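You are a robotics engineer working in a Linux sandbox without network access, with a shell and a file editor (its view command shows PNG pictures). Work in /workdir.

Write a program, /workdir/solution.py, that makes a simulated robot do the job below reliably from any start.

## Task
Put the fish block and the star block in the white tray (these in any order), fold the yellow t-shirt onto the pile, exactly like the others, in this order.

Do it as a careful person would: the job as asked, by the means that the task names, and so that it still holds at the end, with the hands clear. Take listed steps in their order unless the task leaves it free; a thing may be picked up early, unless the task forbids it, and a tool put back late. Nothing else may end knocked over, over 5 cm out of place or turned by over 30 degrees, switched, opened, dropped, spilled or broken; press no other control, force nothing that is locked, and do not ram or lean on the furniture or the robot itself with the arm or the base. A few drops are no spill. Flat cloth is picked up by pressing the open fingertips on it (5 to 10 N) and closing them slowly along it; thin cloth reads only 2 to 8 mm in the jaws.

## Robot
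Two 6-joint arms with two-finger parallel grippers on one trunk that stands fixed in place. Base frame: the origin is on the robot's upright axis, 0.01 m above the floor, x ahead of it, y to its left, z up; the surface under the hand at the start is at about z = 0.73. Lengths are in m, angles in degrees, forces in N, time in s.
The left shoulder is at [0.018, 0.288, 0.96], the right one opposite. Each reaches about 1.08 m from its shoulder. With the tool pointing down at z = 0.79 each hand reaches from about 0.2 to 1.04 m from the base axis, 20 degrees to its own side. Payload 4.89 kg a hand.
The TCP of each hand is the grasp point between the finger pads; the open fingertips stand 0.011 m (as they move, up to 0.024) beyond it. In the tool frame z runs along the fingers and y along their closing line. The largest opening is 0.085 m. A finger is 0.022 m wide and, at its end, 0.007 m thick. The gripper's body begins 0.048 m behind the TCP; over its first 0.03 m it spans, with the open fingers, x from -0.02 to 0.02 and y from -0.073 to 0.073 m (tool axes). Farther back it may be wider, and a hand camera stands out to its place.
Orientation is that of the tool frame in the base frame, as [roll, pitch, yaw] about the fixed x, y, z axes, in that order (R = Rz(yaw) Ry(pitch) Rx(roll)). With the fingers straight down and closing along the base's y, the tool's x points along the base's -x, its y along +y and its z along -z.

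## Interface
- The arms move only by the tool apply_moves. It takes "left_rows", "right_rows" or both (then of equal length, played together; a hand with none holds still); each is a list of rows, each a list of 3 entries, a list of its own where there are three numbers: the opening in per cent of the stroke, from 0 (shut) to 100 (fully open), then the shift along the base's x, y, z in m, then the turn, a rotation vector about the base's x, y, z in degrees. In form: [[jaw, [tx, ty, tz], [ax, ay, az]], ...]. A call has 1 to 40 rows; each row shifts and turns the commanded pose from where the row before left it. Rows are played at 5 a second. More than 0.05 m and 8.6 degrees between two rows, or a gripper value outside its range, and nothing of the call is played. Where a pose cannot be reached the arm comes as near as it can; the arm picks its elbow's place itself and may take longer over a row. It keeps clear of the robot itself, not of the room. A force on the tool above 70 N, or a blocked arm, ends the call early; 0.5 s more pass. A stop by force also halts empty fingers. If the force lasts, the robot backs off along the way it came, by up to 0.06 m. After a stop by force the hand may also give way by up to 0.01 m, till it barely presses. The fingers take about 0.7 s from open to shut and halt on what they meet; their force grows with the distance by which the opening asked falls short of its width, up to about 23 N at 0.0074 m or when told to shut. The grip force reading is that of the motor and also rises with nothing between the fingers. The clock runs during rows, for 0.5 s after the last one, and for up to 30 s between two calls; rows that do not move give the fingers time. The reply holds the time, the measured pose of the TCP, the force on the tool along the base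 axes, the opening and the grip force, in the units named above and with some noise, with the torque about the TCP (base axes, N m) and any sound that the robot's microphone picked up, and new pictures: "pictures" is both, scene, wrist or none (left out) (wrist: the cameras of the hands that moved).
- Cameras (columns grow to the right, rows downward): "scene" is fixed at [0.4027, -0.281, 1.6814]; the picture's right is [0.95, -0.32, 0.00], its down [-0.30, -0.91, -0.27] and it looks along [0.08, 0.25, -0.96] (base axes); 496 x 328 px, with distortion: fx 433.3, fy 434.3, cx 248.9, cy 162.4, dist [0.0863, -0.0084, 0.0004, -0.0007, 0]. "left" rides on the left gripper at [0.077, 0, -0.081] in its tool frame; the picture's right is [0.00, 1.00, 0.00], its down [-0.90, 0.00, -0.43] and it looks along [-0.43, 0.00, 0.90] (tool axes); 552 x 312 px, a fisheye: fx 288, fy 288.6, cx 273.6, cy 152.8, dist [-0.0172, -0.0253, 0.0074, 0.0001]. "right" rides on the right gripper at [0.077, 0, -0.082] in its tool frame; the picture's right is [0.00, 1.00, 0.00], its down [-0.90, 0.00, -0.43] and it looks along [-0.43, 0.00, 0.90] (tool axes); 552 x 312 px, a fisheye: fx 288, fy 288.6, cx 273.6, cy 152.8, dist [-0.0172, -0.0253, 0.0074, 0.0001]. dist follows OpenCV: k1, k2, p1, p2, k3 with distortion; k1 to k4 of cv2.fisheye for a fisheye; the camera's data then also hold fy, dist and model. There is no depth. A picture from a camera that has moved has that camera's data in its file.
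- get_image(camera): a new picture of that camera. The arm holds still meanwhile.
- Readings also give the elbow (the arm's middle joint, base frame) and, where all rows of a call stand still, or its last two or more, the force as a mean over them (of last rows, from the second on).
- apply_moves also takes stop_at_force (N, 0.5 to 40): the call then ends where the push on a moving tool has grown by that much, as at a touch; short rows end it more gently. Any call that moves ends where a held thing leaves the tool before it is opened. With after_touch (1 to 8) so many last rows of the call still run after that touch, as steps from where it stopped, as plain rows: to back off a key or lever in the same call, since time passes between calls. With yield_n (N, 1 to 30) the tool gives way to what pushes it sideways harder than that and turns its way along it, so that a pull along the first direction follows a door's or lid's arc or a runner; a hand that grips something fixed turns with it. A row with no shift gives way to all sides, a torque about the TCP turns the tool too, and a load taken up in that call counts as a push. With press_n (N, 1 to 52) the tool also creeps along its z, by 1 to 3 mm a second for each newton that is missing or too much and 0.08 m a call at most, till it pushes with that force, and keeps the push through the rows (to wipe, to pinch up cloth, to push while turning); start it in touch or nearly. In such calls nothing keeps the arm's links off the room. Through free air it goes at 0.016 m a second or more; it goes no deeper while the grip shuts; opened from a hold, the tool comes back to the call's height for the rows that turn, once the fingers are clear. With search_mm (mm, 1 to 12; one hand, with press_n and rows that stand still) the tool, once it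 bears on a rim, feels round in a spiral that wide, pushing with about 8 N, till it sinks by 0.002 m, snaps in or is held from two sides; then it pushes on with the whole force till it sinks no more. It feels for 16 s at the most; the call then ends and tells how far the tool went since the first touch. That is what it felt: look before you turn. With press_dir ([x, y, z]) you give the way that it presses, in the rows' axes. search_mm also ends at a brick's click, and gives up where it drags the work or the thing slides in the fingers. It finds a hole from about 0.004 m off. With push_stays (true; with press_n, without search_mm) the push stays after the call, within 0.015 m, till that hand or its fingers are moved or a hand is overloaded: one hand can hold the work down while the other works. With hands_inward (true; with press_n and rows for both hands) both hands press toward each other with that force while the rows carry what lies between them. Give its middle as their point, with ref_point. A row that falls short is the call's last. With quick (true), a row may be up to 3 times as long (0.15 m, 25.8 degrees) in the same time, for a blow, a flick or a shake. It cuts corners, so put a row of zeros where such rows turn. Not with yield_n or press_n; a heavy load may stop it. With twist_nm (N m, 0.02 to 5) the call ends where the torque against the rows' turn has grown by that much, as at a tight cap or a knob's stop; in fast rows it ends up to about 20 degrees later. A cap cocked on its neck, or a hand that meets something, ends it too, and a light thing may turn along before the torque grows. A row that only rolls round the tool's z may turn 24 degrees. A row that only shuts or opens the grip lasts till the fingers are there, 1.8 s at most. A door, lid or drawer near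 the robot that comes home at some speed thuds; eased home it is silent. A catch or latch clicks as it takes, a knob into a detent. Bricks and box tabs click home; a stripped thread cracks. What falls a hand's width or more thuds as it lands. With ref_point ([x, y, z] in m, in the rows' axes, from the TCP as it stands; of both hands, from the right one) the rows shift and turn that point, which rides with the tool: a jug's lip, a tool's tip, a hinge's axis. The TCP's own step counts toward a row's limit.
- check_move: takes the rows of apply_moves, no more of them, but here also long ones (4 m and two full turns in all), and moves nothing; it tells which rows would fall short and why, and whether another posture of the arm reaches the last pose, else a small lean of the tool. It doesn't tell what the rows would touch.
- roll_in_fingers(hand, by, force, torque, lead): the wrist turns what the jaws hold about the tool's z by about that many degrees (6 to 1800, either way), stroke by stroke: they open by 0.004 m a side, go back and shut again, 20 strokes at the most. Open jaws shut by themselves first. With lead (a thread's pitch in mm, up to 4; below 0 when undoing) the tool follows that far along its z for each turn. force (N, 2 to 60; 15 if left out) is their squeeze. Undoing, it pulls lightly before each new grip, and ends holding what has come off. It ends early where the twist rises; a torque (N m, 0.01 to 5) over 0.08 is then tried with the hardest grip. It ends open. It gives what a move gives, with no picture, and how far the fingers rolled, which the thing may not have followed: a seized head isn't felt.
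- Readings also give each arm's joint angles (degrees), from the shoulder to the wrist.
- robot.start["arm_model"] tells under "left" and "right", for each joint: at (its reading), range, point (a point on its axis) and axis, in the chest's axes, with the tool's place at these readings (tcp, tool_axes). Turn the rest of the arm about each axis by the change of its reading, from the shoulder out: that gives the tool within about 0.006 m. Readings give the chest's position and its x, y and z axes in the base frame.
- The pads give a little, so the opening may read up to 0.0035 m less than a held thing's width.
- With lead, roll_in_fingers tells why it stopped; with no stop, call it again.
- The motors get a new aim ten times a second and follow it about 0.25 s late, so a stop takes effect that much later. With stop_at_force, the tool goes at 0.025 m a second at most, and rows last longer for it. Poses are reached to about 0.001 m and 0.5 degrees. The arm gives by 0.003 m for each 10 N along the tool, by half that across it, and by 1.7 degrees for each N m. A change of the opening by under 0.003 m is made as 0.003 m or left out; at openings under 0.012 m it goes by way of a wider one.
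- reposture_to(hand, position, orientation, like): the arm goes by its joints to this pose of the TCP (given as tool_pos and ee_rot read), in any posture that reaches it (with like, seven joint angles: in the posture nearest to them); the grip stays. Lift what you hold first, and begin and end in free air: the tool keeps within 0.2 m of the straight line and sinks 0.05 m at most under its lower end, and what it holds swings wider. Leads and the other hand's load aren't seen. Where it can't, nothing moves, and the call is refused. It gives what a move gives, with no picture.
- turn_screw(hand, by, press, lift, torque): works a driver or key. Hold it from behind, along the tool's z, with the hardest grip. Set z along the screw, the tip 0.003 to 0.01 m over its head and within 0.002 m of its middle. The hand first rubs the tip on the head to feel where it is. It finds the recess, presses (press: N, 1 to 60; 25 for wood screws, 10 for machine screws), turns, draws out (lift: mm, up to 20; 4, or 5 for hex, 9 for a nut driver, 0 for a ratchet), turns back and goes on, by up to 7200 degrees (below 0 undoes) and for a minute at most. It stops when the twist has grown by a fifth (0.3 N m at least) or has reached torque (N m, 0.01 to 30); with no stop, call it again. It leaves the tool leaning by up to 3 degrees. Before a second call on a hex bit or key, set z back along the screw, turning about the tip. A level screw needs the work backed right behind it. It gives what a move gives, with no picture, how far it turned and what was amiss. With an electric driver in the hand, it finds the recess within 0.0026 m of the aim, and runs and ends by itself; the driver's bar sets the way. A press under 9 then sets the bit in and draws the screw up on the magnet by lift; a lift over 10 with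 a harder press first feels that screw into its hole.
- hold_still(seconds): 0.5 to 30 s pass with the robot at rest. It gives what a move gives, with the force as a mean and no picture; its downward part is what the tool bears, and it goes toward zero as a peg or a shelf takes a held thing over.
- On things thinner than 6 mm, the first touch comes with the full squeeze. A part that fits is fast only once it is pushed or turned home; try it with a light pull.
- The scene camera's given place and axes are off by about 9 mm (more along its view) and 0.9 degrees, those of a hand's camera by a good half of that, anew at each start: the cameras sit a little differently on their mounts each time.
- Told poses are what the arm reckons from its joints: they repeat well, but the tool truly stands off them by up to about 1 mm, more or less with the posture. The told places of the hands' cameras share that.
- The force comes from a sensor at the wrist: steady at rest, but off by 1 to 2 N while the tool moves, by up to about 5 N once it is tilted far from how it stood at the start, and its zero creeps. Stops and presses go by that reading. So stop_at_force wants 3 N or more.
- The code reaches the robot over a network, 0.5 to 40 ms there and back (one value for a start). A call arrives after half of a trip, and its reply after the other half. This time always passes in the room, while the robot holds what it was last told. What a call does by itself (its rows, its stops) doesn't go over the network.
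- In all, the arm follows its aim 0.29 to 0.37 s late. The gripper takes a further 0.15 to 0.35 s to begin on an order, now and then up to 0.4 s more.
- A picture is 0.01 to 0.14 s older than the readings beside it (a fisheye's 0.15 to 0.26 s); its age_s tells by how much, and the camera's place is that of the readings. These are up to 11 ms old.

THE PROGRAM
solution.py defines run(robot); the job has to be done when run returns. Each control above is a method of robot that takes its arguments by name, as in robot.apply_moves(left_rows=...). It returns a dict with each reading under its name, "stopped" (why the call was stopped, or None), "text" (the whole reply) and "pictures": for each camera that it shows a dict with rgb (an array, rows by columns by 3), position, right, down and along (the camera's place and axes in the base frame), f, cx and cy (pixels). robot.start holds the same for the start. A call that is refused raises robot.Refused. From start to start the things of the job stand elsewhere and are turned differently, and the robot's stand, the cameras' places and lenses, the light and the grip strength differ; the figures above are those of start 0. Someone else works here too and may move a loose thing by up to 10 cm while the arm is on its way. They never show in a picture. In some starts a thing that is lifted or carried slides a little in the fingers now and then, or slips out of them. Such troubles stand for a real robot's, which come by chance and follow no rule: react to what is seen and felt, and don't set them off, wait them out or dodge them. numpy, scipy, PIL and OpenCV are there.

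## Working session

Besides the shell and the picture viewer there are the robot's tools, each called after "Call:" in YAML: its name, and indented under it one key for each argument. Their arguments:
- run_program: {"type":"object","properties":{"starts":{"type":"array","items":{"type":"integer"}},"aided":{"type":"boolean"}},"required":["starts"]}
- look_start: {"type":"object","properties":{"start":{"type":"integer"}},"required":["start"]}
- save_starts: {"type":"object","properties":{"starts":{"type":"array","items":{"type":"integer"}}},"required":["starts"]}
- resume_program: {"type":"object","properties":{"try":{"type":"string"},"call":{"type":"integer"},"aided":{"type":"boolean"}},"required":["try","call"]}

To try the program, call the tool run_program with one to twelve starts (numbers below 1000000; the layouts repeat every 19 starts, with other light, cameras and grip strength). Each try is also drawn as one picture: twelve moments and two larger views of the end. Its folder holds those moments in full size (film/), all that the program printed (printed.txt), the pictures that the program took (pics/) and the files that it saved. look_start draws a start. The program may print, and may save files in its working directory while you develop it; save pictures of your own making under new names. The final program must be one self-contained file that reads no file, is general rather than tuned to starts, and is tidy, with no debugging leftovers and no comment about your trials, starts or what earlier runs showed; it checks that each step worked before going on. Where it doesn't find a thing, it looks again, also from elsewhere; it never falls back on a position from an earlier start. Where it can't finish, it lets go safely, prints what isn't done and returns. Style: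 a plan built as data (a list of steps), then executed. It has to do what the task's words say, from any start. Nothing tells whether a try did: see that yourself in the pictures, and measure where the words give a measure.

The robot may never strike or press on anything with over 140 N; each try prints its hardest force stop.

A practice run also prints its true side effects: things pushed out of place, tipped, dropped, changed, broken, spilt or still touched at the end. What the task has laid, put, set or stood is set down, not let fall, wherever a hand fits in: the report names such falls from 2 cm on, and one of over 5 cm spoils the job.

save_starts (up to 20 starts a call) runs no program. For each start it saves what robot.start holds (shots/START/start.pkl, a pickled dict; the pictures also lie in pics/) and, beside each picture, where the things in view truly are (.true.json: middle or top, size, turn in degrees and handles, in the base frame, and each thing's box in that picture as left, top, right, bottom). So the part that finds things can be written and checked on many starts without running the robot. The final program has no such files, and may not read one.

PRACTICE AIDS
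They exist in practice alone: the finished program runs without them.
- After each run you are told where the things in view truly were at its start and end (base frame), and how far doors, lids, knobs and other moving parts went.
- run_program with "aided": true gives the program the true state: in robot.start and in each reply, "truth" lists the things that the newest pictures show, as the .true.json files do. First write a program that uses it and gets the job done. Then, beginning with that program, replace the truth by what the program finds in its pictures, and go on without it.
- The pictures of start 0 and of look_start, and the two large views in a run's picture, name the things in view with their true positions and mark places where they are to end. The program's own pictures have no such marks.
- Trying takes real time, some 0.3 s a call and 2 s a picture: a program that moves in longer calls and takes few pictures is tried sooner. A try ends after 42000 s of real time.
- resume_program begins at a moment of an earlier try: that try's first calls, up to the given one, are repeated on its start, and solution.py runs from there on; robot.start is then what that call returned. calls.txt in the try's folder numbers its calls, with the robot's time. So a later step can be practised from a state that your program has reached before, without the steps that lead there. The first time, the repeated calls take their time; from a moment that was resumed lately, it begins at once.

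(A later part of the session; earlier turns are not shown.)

```bash
cd /workdir && cat src/b_see.py
```

```text
# ---------------------------------------------------------------- pictures

class View:
    """A hand camera's picture; mount is the camera's shift and turn off its told place."""

    def __init__(self, picture, mount):
        self.picture = picture
        self.set_mount(mount)
        rgb = cv2.GaussianBlur(picture["rgb"].astype(np.float32), (0, 0), 0.7) + 4
        self.brightness = rgb[..., 1]
        self.red, self.blue = np.log(rgb[..., 0] / rgb[..., 1]), np.log(rgb[..., 2] / rgb[..., 1])
        self.warmth = self.red - self.blue
        rows, columns = np.indices(self.red.shape)
        aside, below = abs(columns - picture["cx"]) / picture["f"], (rows - picture["cy"]) / picture["f"]
        grey = ndimage.binary_opening((abs(self.warmth) < 0.18) | (self.brightness < 60), iterations=2)
        self.fingers = ((below > np.maximum(0.07, 0.9 * (aside - 0.42))) & (aside > 0.24)
                        & ndimage.binary_dilation(grey, iterations=7))

    def set_mount(self, mount):
        axes = np.column_stack([self.picture[key] for key in ("right", "down", "along")])
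        self.place = self.picture["position"] + axes @ mount[:3]
        self.axes = axes @ Rotation.from_rotvec(mount[3:], degrees=True).as_matrix()

    def project(self, points):
        ray = (points - self.place) @ self.axes
        angle = np.minimum(np.arctan2(length(ray[..., XY]), ray[..., Z]), 1.3)
        radius = angle * np.polyval(np.r_[self.picture["dist"][3::-1], 1.0], angle ** 2)
        return (unit(ray[..., XY]) * radius[..., None] * [self.picture["f"], self.picture["fy"]]
                + [self.picture["cx"], self.picture["cy"]])

    def colour(self, name):
        """For each pixel, from 0 to 1, how surely it has this colour."""
        red, blue = self.red, self.blue
        margins = {"yellow": (-0.52 - blue, red + 0.12, 0.45 - red),
                   "red": (red - 0.5, blue + 0.5),
                   "blue": (blue - 0.22, -0.15 - red),
                   "green": (-0.28 - red, 0.0 - blue)}[name]
        return np.clip(0.5 + 5 * np.min(margins, 0), 0, 1) * (self.brightness > 18)

    def plain_warmth(self):
        """The warmth of what has no strong colour: wood is warm, trays and floor are not."""
        strong = sum(self.colour(name) for name in ("yellow", "red", "blue", "green")) > 0.02
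        return np.where(ndimage.binary_dilation(strong, iterations=2), np.nan, self.warmth)

    def wood(self):
        warm = (self.warmth > 0.12) & (self.warmth < 0.6)
        if not warm.any():
            return warm
        bright = np.percentile(self.brightness[warm], 70)
        usual = np.median(self.warmth[warm & (self.brightness >= bright)])
        return (abs(self.warmth - usual - 0.04) < 0.15) & (self.brightness > 0.62 * bright)

    def sample(self, field, points, z):
        """The field's values where these points are seen; not a number where they are hidden."""
        pixels = self.project(np.dstack([points, np.full(points.shape[:2], z)])).astype(np.float32)
        return cv2.remap(np.where(self.fingers, np.nan, field).astype(np.float32), pixels, None,
                         cv2.INTER_LINEAR, borderMode=cv2.BORDER_CONSTANT, borderValue=np.nan)


class Patch:
    """A square grid of places round a frame's origin."""

    def __init__(self, frame, half, step):
        ticks = step * np.arange(-round(half / step), round(half / step) + 1)
        self.step = step
        self.local = np.stack(np.meshgrid(ticks, ticks, indexing="ij"), -1)
        self.points = frame.at(self.local)

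    def seen(self, views, field, z):
        """The mean over the views of field(view) at height z."""
        values = np.array([view.sample(field(view), self.points, z) for view in views])
        count = np.isfinite(values).sum(0)
        return np.where(count > 0, np.nansum(values, 0) / np.maximum(count, 1), np.nan)

    def coloured(self, views, name, z):
        return self.seen(views, lambda view: view.colour(name), z) > 0.5

    def blobs(self, mask, least_area):
        """The mask's pieces of at least this area, holes filled, the largest first."""
        labels, _ = ndimage.label(ndimage.binary_opening(ndimage.binary_fill_holes(mask), np.ones((3, 3))))
        areas = np.bincount(labels.ravel())[1:] * self.step ** 2
        return [labels == k + 1 for k in np.argsort(-areas) if areas[k] >= least_area]


def enclosing_box(points):
    """The frame and the size of the smallest rectangle round the points."""
    centre, size, angle = cv2.minAreaRect((1000 * points).astype(np.float32))
    return Frame(np.array(centre) / 1000, angle), np.array(size) / 1000


def hull(points):
    """Points along the convex outline of these."""
    corners = cv2.approxPolyDP(cv2.convexHull(points.astype(np.float32)), 0.003, True)[:, 0].astype(float)
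    return np.linspace(corners, np.roll(corners, 1, 0), 3, endpoint=False).reshape(-1, 2)


class Table:
    """The table's top: its height, and the rectangle at whose edges bright wood ends."""

    def __init__(self, views, z):
        self.z = z
        self.patch = Patch(Frame(np.array([0.7, 0.0]), 0.0), 1.25, 0.005)
        places, falls, backing = [], [], 0
        for view in views:
            shade = view.sample(np.log(view.brightness) + 2 * np.clip(view.warmth, 0, 0.25), self.patch.points, z)
            wood = ndimage.binary_opening(view.sample(view.wood(), self.patch.points, z) > 0.5, iterations=3)
            fall = -np.nan_to_num(np.stack(np.gradient(shade), -1))
            edge = (length(fall) > 0.04) & ndimage.binary_dilation(wood, iterations=4)
            places.append(self.patch.points[edge])
            falls.append(fall[edge])
            backing += np.where(wood, 1, -2) * np.isfinite(shade)
        places, falls, top = np.concatenate(places), np.concatenate(falls), self.patch.points[backing >= 2][::20]
        if len(top) < 100:
            raise Trouble("the table is not to be seen")
        ticks = np.arange(-2.5, 2.5, 0.004)
        votes = []
        for angle in range(360):
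            offsets = places @ heading(angle)
            fits = (abs(wrap(bearing(falls) - angle)) < 12) & (offsets > np.percentile(top @ heading(angle), 75))
            votes.append(np.histogram(offsets[fits], ticks, weights=np.minimum(length(falls[fits]), 0.15))[0])
        votes = ndimage.gaussian_filter1d(votes, 2.5, axis=1)
        sides = votes.max(1).reshape(4, 90).sum(0).argmax() + np.arange(0, 360, 90)
        self.normals, self.offsets = -heading(sides), -ticks[votes[sides].argmax(1)]

    def margin(self, points):
        """How far inside the outline the points lie."""
        return (points @ self.normals.T - self.offsets).min(-1)


# ---------------------------------------------------------------- blocks and trays

BLOCK_SIDE, BLOCK_HEIGHT = 0.046, 0.028
BLOCK_COLOURS = {"fish": "blue", "star": "red", "boat": "green"}
WHITE_TRAY, STOCK_TRAY, RIM_HEIGHT = np.array([0.168, 0.148]), np.array([0.25, 0.21]), 0.011
PILE, PILE_HEIGHT = np.array([0.199, 0.18]), 0.044


def find_block(views, table, name, near=None):
    """The block's frame, or None; near narrows the search to a finer one round a place."""
    patch = table.patch if near is None else Patch(Frame(near, 0.0), 0.2, 0.001)
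    for view in sorted(views, key=lambda view: view.axes[Z, Z]):
        sureness = view.colour(BLOCK_COLOURS[name])
        solid = ndimage.binary_erosion(ndimage.binary_fill_holes(ndimage.binary_closing(sureness > 0.3, iterations=4)))
        top, foot = [view.sample(np.maximum(sureness, solid), patch.points, table.z + up) > 0.5
                     for up in (BLOCK_HEIGHT + 0.001, 0.005)]
        for blob in patch.blobs(top & foot, 0.0008):
            frame, size = enclosing_box(patch.points[blob])
            around = frame.origin + 0.036 * heading(np.arange(0.0, 360.0, 15.0))[None]
            cloth = view.sample(view.colour("yellow"), around, table.z + BLOCK_HEIGHT)
            if (size.min() > 0.02 and size.max() < 0.065 and table.margin(frame.origin) > 0.01
                    and np.mean(cloth < 0.5) > 0.7):
                return frame
    return None


def find_emblem(view, name, guess):
    """The pixel at the middle of the white picture on a block near a guessed point, or None."""
    sureness = view.colour(BLOCK_COLOURS[name])
    labels, count = ndimage.label(sureness > 0.5)
    expected, side = view.project(guess), view.picture["f"] * BLOCK_SIDE / length(guess - view.place)
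    for k in np.flatnonzero(np.bincount(labels.ravel())[1:] > 0.35 * side ** 2) + 1:
        face = ndimage.binary_fill_holes(ndimage.binary_closing(labels == k))
        emblem = ndimage.binary_erosion(face) & (labels != k)
        if emblem.sum() > 0.1 * side ** 2 and not view.fingers[emblem].any():
            pixel = np.array(ndimage.center_of_mass(emblem))[::-1]
            if length(pixel - expected) < side:
                return pixel
    return None


def calibrate(views, blocks, z):
    """The cameras' mounts for which all views of the blocks agree, and the worst miss in pixels.

    views: by hand; blocks: rough places by name.
    """
    names = list(blocks)
    sightings = [(side, view, k, find_emblem(view, name, np.r_[blocks[name], z + BLOCK_HEIGHT]))
                 for side, hand in enumerate(HANDS) for view in views[hand] for k, name in enumerate(names)]
    sightings = [each for each in sightings if each[-1] is not None]
    guess = np.r_[np.zeros(12), np.ravel([blocks[name] for name in names])]
    doubt = np.r_[np.tile([0.004] * 3 + [0.4] * 3, 2), np.full(len(guess) - 12, 0.05)]

    def misses(x):
        for side, view, k, pixel in sightings:
            view.set_mount(x[6 * side:6 * side + 6])
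            yield view.project(np.r_[x[12 + 2 * k:14 + 2 * k], z + BLOCK_HEIGHT]) - pixel

    x = optimize.least_squares(lambda x: np.r_[np.ravel(list(misses(x))) / 0.25, (x - guess) / doubt],
                               guess, x_scale=doubt, loss="soft_l1", f_scale=2.0).x
    enough = all(sum(each[0] == side for each in sightings) >= 5 for side in (0, 1))
    worst = length(np.array(list(misses(x)))).max() if enough else np.inf
    return dict(zip(HANDS, x[:12].reshape(2, 6))), worst


def best_rectangle(field, guess, size, spread, band):
    """The rectangle's frame with the greatest fall of field(patch) from inside its edges to outside."""
    def search(frame, turns, spread, step):
        patch = Patch(frame, length(size) / 2 + band + spread, step)
        values = field(patch).astype(np.float32)
        middle = len(values) // 2
        layers = np.dstack([np.nan_to_num(values), np.isfinite(values)]).astype(np.float32)
        best = (-np.inf, frame)
        for turn in turns:
            turned = cv2.warpAffine(layers, cv2.getRotationMatrix2D((middle, middle), -turn, 1), values.shape)
            small, exact, large = [
                cv2.boxFilter(turned, -1, tuple(2 * round((side / 2 + grow) / step - 0.5) + 1 for side in size[::-1]),
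                              normalize=False) for grow in (-band, 0.0, band)]
            inner, outer = exact - small, large - exact
            score = inner[..., 0] - outer[..., 0]
            score[length(patch.local) > spread] = -np.inf
            at = np.unravel_index(score.argmax(), score.shape)
            if score[at] > best[0]:
                turned_frame = Frame(frame.origin, frame.angle + turn)
                best = (score[at], Frame(turned_frame.at(patch.local[at]), turned_frame.angle))
        return best[0] * step ** 2 / (4 * size.sum() * band), best[1]

    rough = search(Frame(guess, 0.0), np.arange(-90.0, 90.0, 3.0), spread, 0.003)[1]
    return search(rough, np.arange(-3.5, 3.6, 0.5), 0.008, 0.001)


def find_tray(views, table, guess, size, spread):
    """The frame of a grey or white tray on the wood, its long side first; or None."""
    def greyness(patch):
        warmth = np.maximum(*[patch.seen(views, View.plain_warmth, table.z + up) for up in (0.0, RIM_HEIGHT)])
        warmth[table.margin(patch.points) < 0] = np.nan
        if np.isnan(warmth).all():
            return warmth
        return np.clip((np.nanpercentile(warmth, 70) - 0.14 - warmth) / 0.08, -1, 1)

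    score, frame = best_rectangle(greyness, guess, size, spread, 0.009)
    return frame if score > 0.35 else None


# ---------------------------------------------------------------- the shirts

SHIRT_LENGTH, SHIRT_WIDTH, CLOTH_STEP = 0.375, 0.286, 0.0015
HEAP_RADII = 0.001 * np.array([101, 86, 77, 70, 68, 70, 73, 85, 106, 107, 103, 103, 99, 81, 80, 81, 76, 73,
                               85, 100, 102, 97, 91, 78, 71, 76, 86, 84, 98, 106, 99, 90, 76, 87, 96, 104])
HEAP_CUFFS = np.array([[0.0115, 0.098], [0.0335, -0.092]])


def find_yellow_things(views, table):
    """Rough places of the pile, which shows its print, and of the loose shirt."""
    patch, z = table.patch, table.z + PILE_HEIGHT
    blobs = patch.blobs(np.any([patch.coloured([view], "yellow", z) for view in views], 0), 0.015)
    blobs = [blob for blob in blobs if table.margin(patch.points[blob].mean(0)) > 0][:2]
    if len(blobs) < 2:
        return None
    redness = np.nan_to_num([patch.seen([view], lambda view: view.red, z) for view in views]).max(0)
    blobs.sort(key=lambda blob: -np.sort(redness[ndimage.binary_erosion(blob, iterations=4)])[-8:].mean())
    return [patch.points[blob].mean(0) for blob in blobs]


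def find_cloth(views, guess, z, half=0.33):
    """Points that fill the outline of the yellow cloth nearest to a place, or None."""
    patch = Patch(Frame(guess, 0.0), half, CLOTH_STEP)
    pieces = [patch.points[blob] for blob in patch.blobs(patch.coloured(views, "yellow", z), 0.012)]
    return min(pieces, key=lambda points: length(points.mean(0) - guess), default=None)


def find_pile(views, table, guess):
    """The frames of the stock tray and of its top shirt, both directed to the collar; or None."""
    tray = find_tray(views, table, guess, STOCK_TRAY, 0.07)
    cloth = find_cloth(views, guess, table.z + PILE_HEIGHT - 0.01, 0.2)
    to_collar = print_direction(views, guess, table.z + PILE_HEIGHT)
    if tray is None or cloth is None or to_collar is None:
        return None
    tray = Frame(tray.origin, to_collar + wrap(tray.angle - to_collar, 180.0))
    return tray, Frame(tray.at(np.percentile(tray.local(cloth), [0.3, 99.7], 0).mean(0)), tray.angle)


def print_direction(views, middle, z):
    """The direction of a folded shirt's collar: its print runs from a blue fish to a green boat."""
    patch = Patch(Frame(middle, 0.0), 0.16, 0.002)
    shirts = patch.blobs(patch.coloured(views, "yellow", z), 0.015)
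    if not shirts:
        return None
    inside = ndimage.binary_erosion(ndimage.binary_closing(shirts[0], iterations=8), iterations=3)
    red, blue = patch.seen(views, lambda view: view.red, z), patch.seen(views, lambda view: view.blue, z)
    fish, boat = inside & (blue > 0.05) & (red < -0.05), inside & (red < -0.15) & (blue < -0.25)
    if min(fish.sum(), boat.sum()) < 8:
        return None
    return bearing(np.median(patch.points[boat], 0) - np.median(patch.points[fish], 0)) + 90


def find_cuffs(points):
    """Where to take a crumpled shirt by its sleeves; in an unfamiliar heap, at its farthest tips."""
    middle = points.mean(0)
    sectors = np.bincount(np.round(bearing(points - middle) / 10).astype(int) % 36, minlength=36)
    radii = CLOTH_STEP * np.sqrt(sectors * 36 / np.pi)
    spokes = np.arange(0, 360, 10)
    misfits = [abs(np.interp(spokes - turn, spokes, HEAP_RADII, period=360) - radii).mean() for turn in range(360)]
    if min(misfits) < 0.007:
        return Frame(middle, np.argmin(misfits)).at(HEAP_CUFFS)
    spans = points @ heading(spokes).T
    widest = spans[:, np.ptp(spans, axis=0).argmax()]
    return np.array([points[widest > widest.max() - 0.018].mean(0), points[widest < widest.min() + 0.018].mean(0)])


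class Cloth:
    """The outline of cloth that lies flat, in a frame at the middle of its near end."""

    def __init__(self, points, angle, guides=(0.5, 0.5)):
        """guides: how much the left and the right edge count in squaring the frame with the cloth."""
        self.points = points
        self.area = len(points) * CLOTH_STEP ** 2
        self.set_frame(Frame(points.mean(0), angle))
        for _ in range(3):
            along = np.linspace(0.03, self.length - 0.03, 15)
            edges = np.array([[self.edge(each, side) for side in (1, -1)] for each in along])
            slope = stats.theilslopes(edges @ guides, along)[0]
            middle = np.median(edges.mean(-1) - slope * along)
            self.set_frame(Frame(self.frame.at([0.0, middle]), self.frame.angle + np.degrees(np.arctan(slope))))

    def set_frame(self, frame):
        first, last = np.percentile(frame.local(self.points)[:, 0], [0.1, 99.5])
        self.frame, self.length = Frame(frame.at([first, 0.0]), frame.angle), last - first
        self.local = self.frame.local(self.points)

    def extreme(self, axis, where, side):
        off = abs(self.local[:, 1 - axis] - where)
        return side * (side * self.local[off < off.min() + 0.003, axis]).max()

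    def edge(self, along, side):
        """How far across the left (side 1) or the right edge (side -1) lies."""
        return self.extreme(1, along, side)

    def end(self, across, side):
        """How far along the far (side 1) or the near end (side -1) lies."""
        return self.extreme(0, across, side)

    def width(self, along):
        return self.edge(along, 1) - self.edge(along, -1)

    def far_corner(self, side):
        return self.local[(self.local @ [1.3, side]).argmax()]
```

```bash
cd /workdir && cat src/c_plan.py
```

```text
# ---------------------------------------------------------------- strokes

FOLDED_WIDTH = 0.176
SLOTS = rectangle([0.086, 0.066])


def side_by_side(frame, z, across, path):
    """Parallel tracks at these distances across the frame, through (distance along it, height)."""
    return [[pose(frame.at([along, each]), z + up) for along, up in path] for each in across]


def arch(start, end, z, rise, landing, roll=0.0):
    """A track that turns cloth over, the fingers pointing at the crease by roll degrees."""
    return [pose(start + (end - start) * (1 - np.cos(np.pi * share)) / 2,
                 z + landing * share + rise * length(end - start) / 2 * np.sin(np.pi * share),
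                 unit(end - start) * roll * (1 - 2 * share))
            for share in np.linspace(0.0, 1.0, 7)]


def spreading(cuffs, work, z):
    """Lift the shirt by its cuffs, draw them apart and drape it face down."""
    start = Frame(cuffs.mean(0), bearing(cuffs[0] - cuffs[1]) - 90)
    turn, shift = wrap(work.angle - start.angle), work.at([0.32, 0.0]) - start.origin
    draping = side_by_side(work, z, (0.2125, -0.2125), [(0.32, 0.36), (0.32, 0.29), (0.18, 0.11), (0.04, 0.01)])
    tracks = []
    for side, cuff, drape in zip((1, -1), cuffs, np.array(draping)):
        inward = unit(start.origin - cuff)
        drape[:, YAW] = turn
        swing = [pose(Frame(start.origin + share * shift, start.angle + share * turn).at([0.0, side * half]),
                      z + 0.38, yaw=share * turn) for share, half in ((0.15, 0.16), (0.45, 0.18), (0.75, 0.19))]
        tracks.append([pose(cuff, z, 15 * inward), pose(cuff - 0.025 * inward, z + 0.25, 15 * inward), *swing, *drape])
    return Stroke(tracks, start.angle + np.array([[45, 60, 75, 90], [135, 150, 165, 180]]), speed=0.22)


def shaking_out(corners, work, z):
    """Hang the shirt from the corners of its hem and drape it again, collar first."""
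    path = [(0.15, 0.2), (-0.02, 0.39), (0.01, 0.33), (0.17, 0.12), (0.34, 0.012)]
    tracks = [[pose(corner, z)] + drape for corner, drape in zip(corners, side_by_side(work, z, (0.13, -0.13), path))]
    return Stroke(tracks, [work.angle + 90] * 2, speed=0.2)


def side_fold(cloth, side, crease, z, draw=0.0):
    """Turn one side in, by sleeve and hem, along a crease this far from the middle.

    draw: how far the shirt is first slid toward that side. The pinch itself
    slides it by nearly half the opening, which the crease has to follow.
    """
    tracks = []
    for along in (0.1, cloth.far_corner(side)[0] - 0.018):
        hold = side * cloth.edge(min(along, cloth.length - 0.035), side) - 0.008
        start, drawn, end = cloth.frame.at([[along, side * across] for across in
                                            (hold, hold + draw, 2 * (crease + 0.016) - hold + draw)])
        track = arch(drawn, end, z + 0.004, 0.9, 0.005)
        tracks.append([pose(start, z)] + track)
    return Stroke(tracks, [cloth.frame.angle + 90] * 2)


def cross_fold(cloth, z):
    """Bring the shoulders over onto the hem."""
    tracks = []
    for side in (1, -1):
        along = 0.024, cloth.length - 0.024
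        ends = [[each, cloth.edge(np.clip(each, 0.05, cloth.length - 0.04), side) - side * 0.02] for each in along]
        tracks.append(arch(*cloth.frame.at(ends), z + 0.004, 0.75, 0.012, roll=25.0))
    return Stroke(tracks, [cloth.frame.angle + 90] * 2, speed=0.2)


def carrying(cloth, pile, z):
    """Lift the folded shirt by its crease, trail its collar onto the pile and lay the rest down behind it."""
    path = [(0.15, 0.03), (0.125, 0.1), (0.055, 0.11), (-0.01, 0.075), (-0.07, 0.016)]
    half = cloth.width(0.03) / 2 - 0.022
    tracks = np.array(side_by_side(pile, z + PILE_HEIGHT, (half, -half), path))
    tracks[..., TILT] = 15 * pile.axes[0]
    across = [cloth.edge(0.03, side) - side * 0.022 for side in (1, -1)]
    holds = [pose(cloth.frame.at([cloth.end(each, -1) + 0.012, each]), z + 0.004) for each in across]
    return Stroke([[hold, *track] for hold, track in zip(holds, tracks)], [cloth.frame.angle] * 2, speed=0.1, jaw=55.0)


def stowing(block, tray, others, z):
    """The hand's poses that take a block low over the rim to a free corner of the tray."""
    def room(points):
        return min(other.outside(BLOCK_SIDE, points).min() for other in others)

    def want(clearance, enough):
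        return max(0.0, enough - clearance) + (clearance < 0.002)

    options = []
    for slot, closing, quarter in itertools.product(tray.at(SLOTS), (block.angle, block.angle + 90), (0, 90, -90)):
        turn = wrap(tray.angle - closing, 90.0) + quarter
        taking = Frame(block.origin, closing).at(rectangle([0.082, 0.024], 3))
        leaving = Frame(slot, closing + turn).at(rectangle([0.072, 0.024], 3))
        on_table = tray.outside(WHITE_TRAY, taking).min() > 0.004
        cost = (2000 * want(room(slot + rectangle([0.046, 0.046], 3) @ tray.axes), 0.012)
                + 500 * (want(room(taking), 0.02) + want(room(leaving), 0.015))
                + 300 * max(0.0, 0.035 - room(np.linspace(block.origin, slot, 9)))
                + 20 * length(slot - block.origin) + abs(turn) / 50 + 4 * (not on_table))
        low = z + (0.006 if on_table else 0.014)
        floor = 0.0 if tray.outside(WHITE_TRAY, block.origin) < -0.02 else 0.004
        track = [pose(block.origin, low), pose(block.origin, low + 0.035), pose(slot, low + 0.035, yaw=turn),
                 pose(slot, low + floor, yaw=turn)]
        options += [(cost + effort, poses) for effort, poses in rigid_holds(altered(track, jaw=40.0), closing, z)]
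    cost, poses = min(options, key=lambda option: option[0])
    if cost >= IMPOSSIBLE:
        raise Trouble("no hand can take the block to a free place in the tray")
    return poses


def rigid_holds(track, closing, z):
    """For each hand, the cost and the poses of moving a rigid thing, the fingers' slant to it kept."""
    for hand in HANDS:
        tilts = within_reach(hand, track, stretch=0.811)[:, TILT]
        worst = length(tilts).argmax()
        slanted = track.copy()
        slanted[:, TILT] = length(tilts[worst]) * heading(bearing(tilts[worst]) + track[:, YAW] - track[worst, YAW])
        cost, poses = Stroke([slanted], [closing]).assigned(z, [hand])
        yield cost + length(tilts[worst]) ** 2 / 40, poses


# ---------------------------------------------------------------- room on the table

CREASE, DOCK_BEHIND_CREASE = 0.18, 0.15
WORK_OUTLINE = np.array([[along, side * across] for side in (1, -1) for along, across in
                         ((-0.02, 0.08), (0.04, 0.2), (0.14, 0.2), (0.26, 0.17), (0.39, 0.17), (0.39, 0.05))])
STOCK_GRIPS = [(end * 0.123, across, 0.0) for end in (1, -1) for across in (-0.078, 0.0, 0.078)]


@dataclass
class Tray:
    """A tray: where it belongs, where it is, and the places (x, y, closing) where its rim can be gripped."""
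    size: np.ndarray
    home: Frame
    frame: Frame
    grips: list

    def outline(self):
        return self.frame.at(rectangle(self.size, 6))


def free_grips(tray, blocks):
    """The places on the white tray's rim that have no block behind them."""
    (long, short), fractions = WHITE_TRAY / 2 - 0.002, (-0.6, -0.3, 0.0, 0.3, 0.6)
    grips = [grip for side in (1, -1) for each in fractions
             for grip in ((side * long, each * short, 0.0), (each * long, side * short, 90.0))]
    return [grip for grip in grips
            if all(block.outside(BLOCK_SIDE, tray.at(grip[:2])) > 0.024 for block in blocks)]


def arm_distances(points):
    return np.stack([length(points - ARM_AXIS[hand][XY]) for hand in HANDS], -1)


def tray_ways(table, tray, goal, obstacles):
    """Free ways for a tray to the goal, each as (cost, four rows of x, y, angle), the best first."""
    chance, count = np.random.default_rng(0), 1500
    start = np.r_[tray.frame.origin, tray.frame.angle]
    change = np.tile(np.r_[goal.origin - start[XY], wrap(goal.angle - start[2])], (count, 1, 1))
    if abs(change[0, 0, 2]) > 130:
        change[1::2, 0, 2] -= 360 * np.sign(change[0, 0, 2])
    shares = np.tile(np.linspace(0.0, 1.0, 4)[:, None], (count, 1, 3))
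    shares[2:, 1:3, 2] = np.sort(np.clip(chance.uniform(-1, 2, (count - 2, 2)), 0, 1))
    ways = start + shares * change
    ways[2:, 1:3, XY] += chance.normal(size=(count - 2, 2, 2)) * chance.uniform(0, 0.2, (count - 2, 1, 1))
    legs = np.diff(ways, axis=1)
    steps = ways[:, :-1, None] + np.linspace(0.0, 1.0, 8)[:, None] * legs[:, :, None]
    frames = Frame(steps[..., XY], steps[..., 2])
    room = np.minimum(frames.outside(tray.size, obstacles).min(-1),
                      table.margin(frames.at(rectangle(tray.size))).min(-1) + 0.01)
    grips = frames.at(np.array(tray.grips)[:, XY])
    reach = (arm_distances(grips) + (grips[..., :1] < 0.3)).max(2).min((-1, -2))
    travel, turn = length(legs[..., XY]), abs(legs[..., 2])
    costs = (travel + (travel + turn / 400) * 150 * np.maximum(0.04 - room, 0).mean(-1)
             + np.maximum(reach - 0.9, 0) * (turn / 10 + 3 * travel)).sum(-1)
    tightest = min(0.012, room[0, 0, 0] - 0.002, room[0, -1, -1] - 0.002)
    free = np.flatnonzero((room.min((1, 2)) > tightest) & (reach.max(-1) < 1.075))
    return [(costs[k], ways[k]) for k in free[costs[free].argsort()[:6]]]


def along_way(way):
    """Frames at short steps along a way."""
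    steps = np.concatenate([way[:1]] + [np.linspace(a, b, 7)[1:] for a, b in zip(way, way[1:])])
    return Frame(steps[:, XY], steps[:, 2])


def dragging(table, tray, goal, obstacles):
    """The hand's poses that slide a tray as far toward the goal as one grip on its rim allows."""
    for _, way in tray_ways(table, tray, goal, obstacles):
        for count in (4, 3, 2):
            frames, options = along_way(way[:count]), []
            for *place, closing in tray.grips:
                track = np.array([pose(point, table.z + 0.005, yaw=angle - way[0, 2])
                                  for point, angle in zip(frames.at([place])[:, 0], frames.angle)])
                options += rigid_holds(track, way[0, 2] + closing, table.z)
            cost, poses = min(options, key=lambda option: option[0])
            far_out = arm_distances(frames.at(np.array(tray.grips)[:, XY])).min((1, 2)).max() > 0.92
            if cost < (IMPOSSIBLE if count == 2 or far_out and np.ptp(frames.angle) < 12 else 12):
                return poses
    raise Trouble("a tray is out of reach, or its way is not free")


@dataclass
class Workplace:
    """The frame that the shirt is spread in, and how far the first side fold draws it to the left."""
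    frame: Frame
    draw: float

    @property
    def first_side(self):
        return 1 if self.draw > 0 else -1

    def outline(self):
        return self.frame.at(np.r_[WORK_OUTLINE, rectangle(STOCK_TRAY, 3) + [CREASE - DOCK_BEHIND_CREASE, self.draw]])

    def dock(self):
        return Frame(self.frame.at([CREASE - DOCK_BEHIND_CREASE, self.draw]), self.frame.angle)

    def shape(self, first, width, across):
        return self.frame.at(rectangle([0.37 - first, width], 30) + [(0.37 + first) / 2, across])

    def effort(self, cuffs, z):
        """How awkward all the strokes are for a shirt that lies just as planned."""
        flat, drawn, strip, packet = [Cloth(self.shape(*each), self.frame.angle) for each in (
            (0.0, 0.33, 0.0), (0.0, 0.33, self.draw), (0.0, 0.17, self.draw), (CREASE, 0.17, self.draw))]
        effort = 100 * abs(self.draw)
        for stroke in (cross_fold(strip, z), carrying(packet, self.dock(), z),
                       side_fold(flat, self.first_side, 0.088, z, abs(self.draw)),
                       side_fold(drawn, -self.first_side, 0.088, z),
                       shaking_out(self.frame.at([[0.3, 0.13], [0.3, -0.13]]), self.frame, z),
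                       spreading(cuffs, self.frame, z)):
            if effort < IMPOSSIBLE:
                effort += stroke.assigned(z)[0]
        return effort


def likely_workplaces(table, stock):
    """Workplaces on the table, off the pile, and in easy reach of both hands."""
    places = np.stack(np.meshgrid(np.arange(0.3, 1.0, 0.02), np.arange(-0.7, 0.7, 0.02)), -1).reshape(-1, 2)
    found = []
    for angle, draw in itertools.product(np.arange(-180.0, 180.0, 15.0), (-0.08, -0.04, 0.0, 0.04, 0.08)):
        work = Workplace(Frame(places, np.full(len(places), angle)), draw)
        outline, side = work.outline(), work.first_side
        room = np.minimum(table.margin(outline), stock.frame.outside(stock.size, outline) - 0.02).min(-1)
        cost = 0.5 * np.maximum(0.045 - room, 0) + IMPOSSIBLE * (room < 0.015) + 0.1 * abs(draw)
        for pair in map(work.frame.at, (
                ((-0.04, draw + 0.07), (-0.04, draw - 0.07)), ((0.35, draw + 0.07), (0.35, draw - 0.07)),
                ((0.1, side * 0.18), (0.35, side * 0.14)), ((0.1, draw - side * 0.17), (0.35, draw - side * 0.13)))):
            strain = np.maximum(abs(arm_distances(pair) - 0.6) - 0.18, 0) ** 2
            cost += np.minimum(strain[:, 0, 0] + strain[:, 1, 1], strain[:, 0, 1] + strain[:, 1, 0])
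            cost += IMPOSSIBLE * (pair[..., 0].min(-1) < 0.33)
        found.append((cost.min(), Workplace(Frame(places[cost.argmin()], angle), draw)))
    return [work for cost, work in sorted(found, key=lambda each: each[0])[:50] if cost < IMPOSSIBLE]


def parking(table, white, busy, obstacles):
    """The cost and the frame of the nearest place that keeps the white tray off the busy points."""
    if white.frame.outside(white.size, busy).min() > 0.045:
        return 0.0, white.frame
    places = table.patch.points[::6, ::6].reshape(-1, 2)
    places = places[(table.margin(places) > 0.09) & (places[:, 0] > 0.3)]
    frames = Frame(places, np.full(len(places), white.frame.angle))
    room = np.minimum(frames.outside(white.size, np.r_[busy, obstacles]).min(-1),
                      table.margin(frames.at(rectangle(white.size))).min(-1) + 0.02)
    costs = (length(places - white.frame.origin) + 15 * np.maximum(0.07 - room, 0) + IMPOSSIBLE * (room < 0.03)
             + 10 * np.maximum(arm_distances(places).min(-1) - 0.85, 0))
    for k in costs.argsort()[:4]:
        place = Frame(places[k], white.frame.angle)
        for cost, _ in tray_ways(table, white, place, obstacles):
            return 0.3 + costs[k] + cost, place
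    return IMPOSSIBLE, None


def arrangement(table, white, stock, heap, cuffs):
    """The workplace for the shirt, and the place for the white tray meanwhile."""
    efforts = [(work.effort(cuffs, table.z), work) for work in likely_workplaces(table, stock)]
    best = (IMPOSSIBLE, None, None)
    for effort, work in sorted(efforts, key=lambda each: each[0])[:14]:
        if effort + 8 >= best[0]:
            break
        ways = tray_ways(table, stock, work.dock(), work.shape(CREASE, 0.2, work.draw)[::5])
        outline = work.outline()
        busy = [outline, (outline + outline.mean(0)) / 2]
        busy += [along_way(way).at(rectangle(stock.size, 3)).reshape(-1, 2) for _, way in ways[:1]]
        cost, place = parking(table, white, np.concatenate(busy), np.r_[heap, stock.outline()])
        total = effort + 10 * (cost + (ways[0][0] if ways else 40.0))
        if total < best[0]:
            best = (total, work, place)
    if best[1] is None:
        raise Trouble("there is no room on the table where both hands can fold")
    return best[1:]


def reachable_cuffs(cuffs):
    """The cuffs' places; one that its hand cannot get at is moved toward that hand."""
    distances = arm_distances(cuffs)
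    hands = HANDS if distances.diagonal().max() < distances[::-1].diagonal().max() + 0.03 else HANDS[::-1]
    out = cuffs - [ARM_AXIS[hand][XY] for hand in hands]
    return cuffs - unit(out) * np.where(length(out) > 1.0, length(out) - 0.92, 0.0)[:, None]
```

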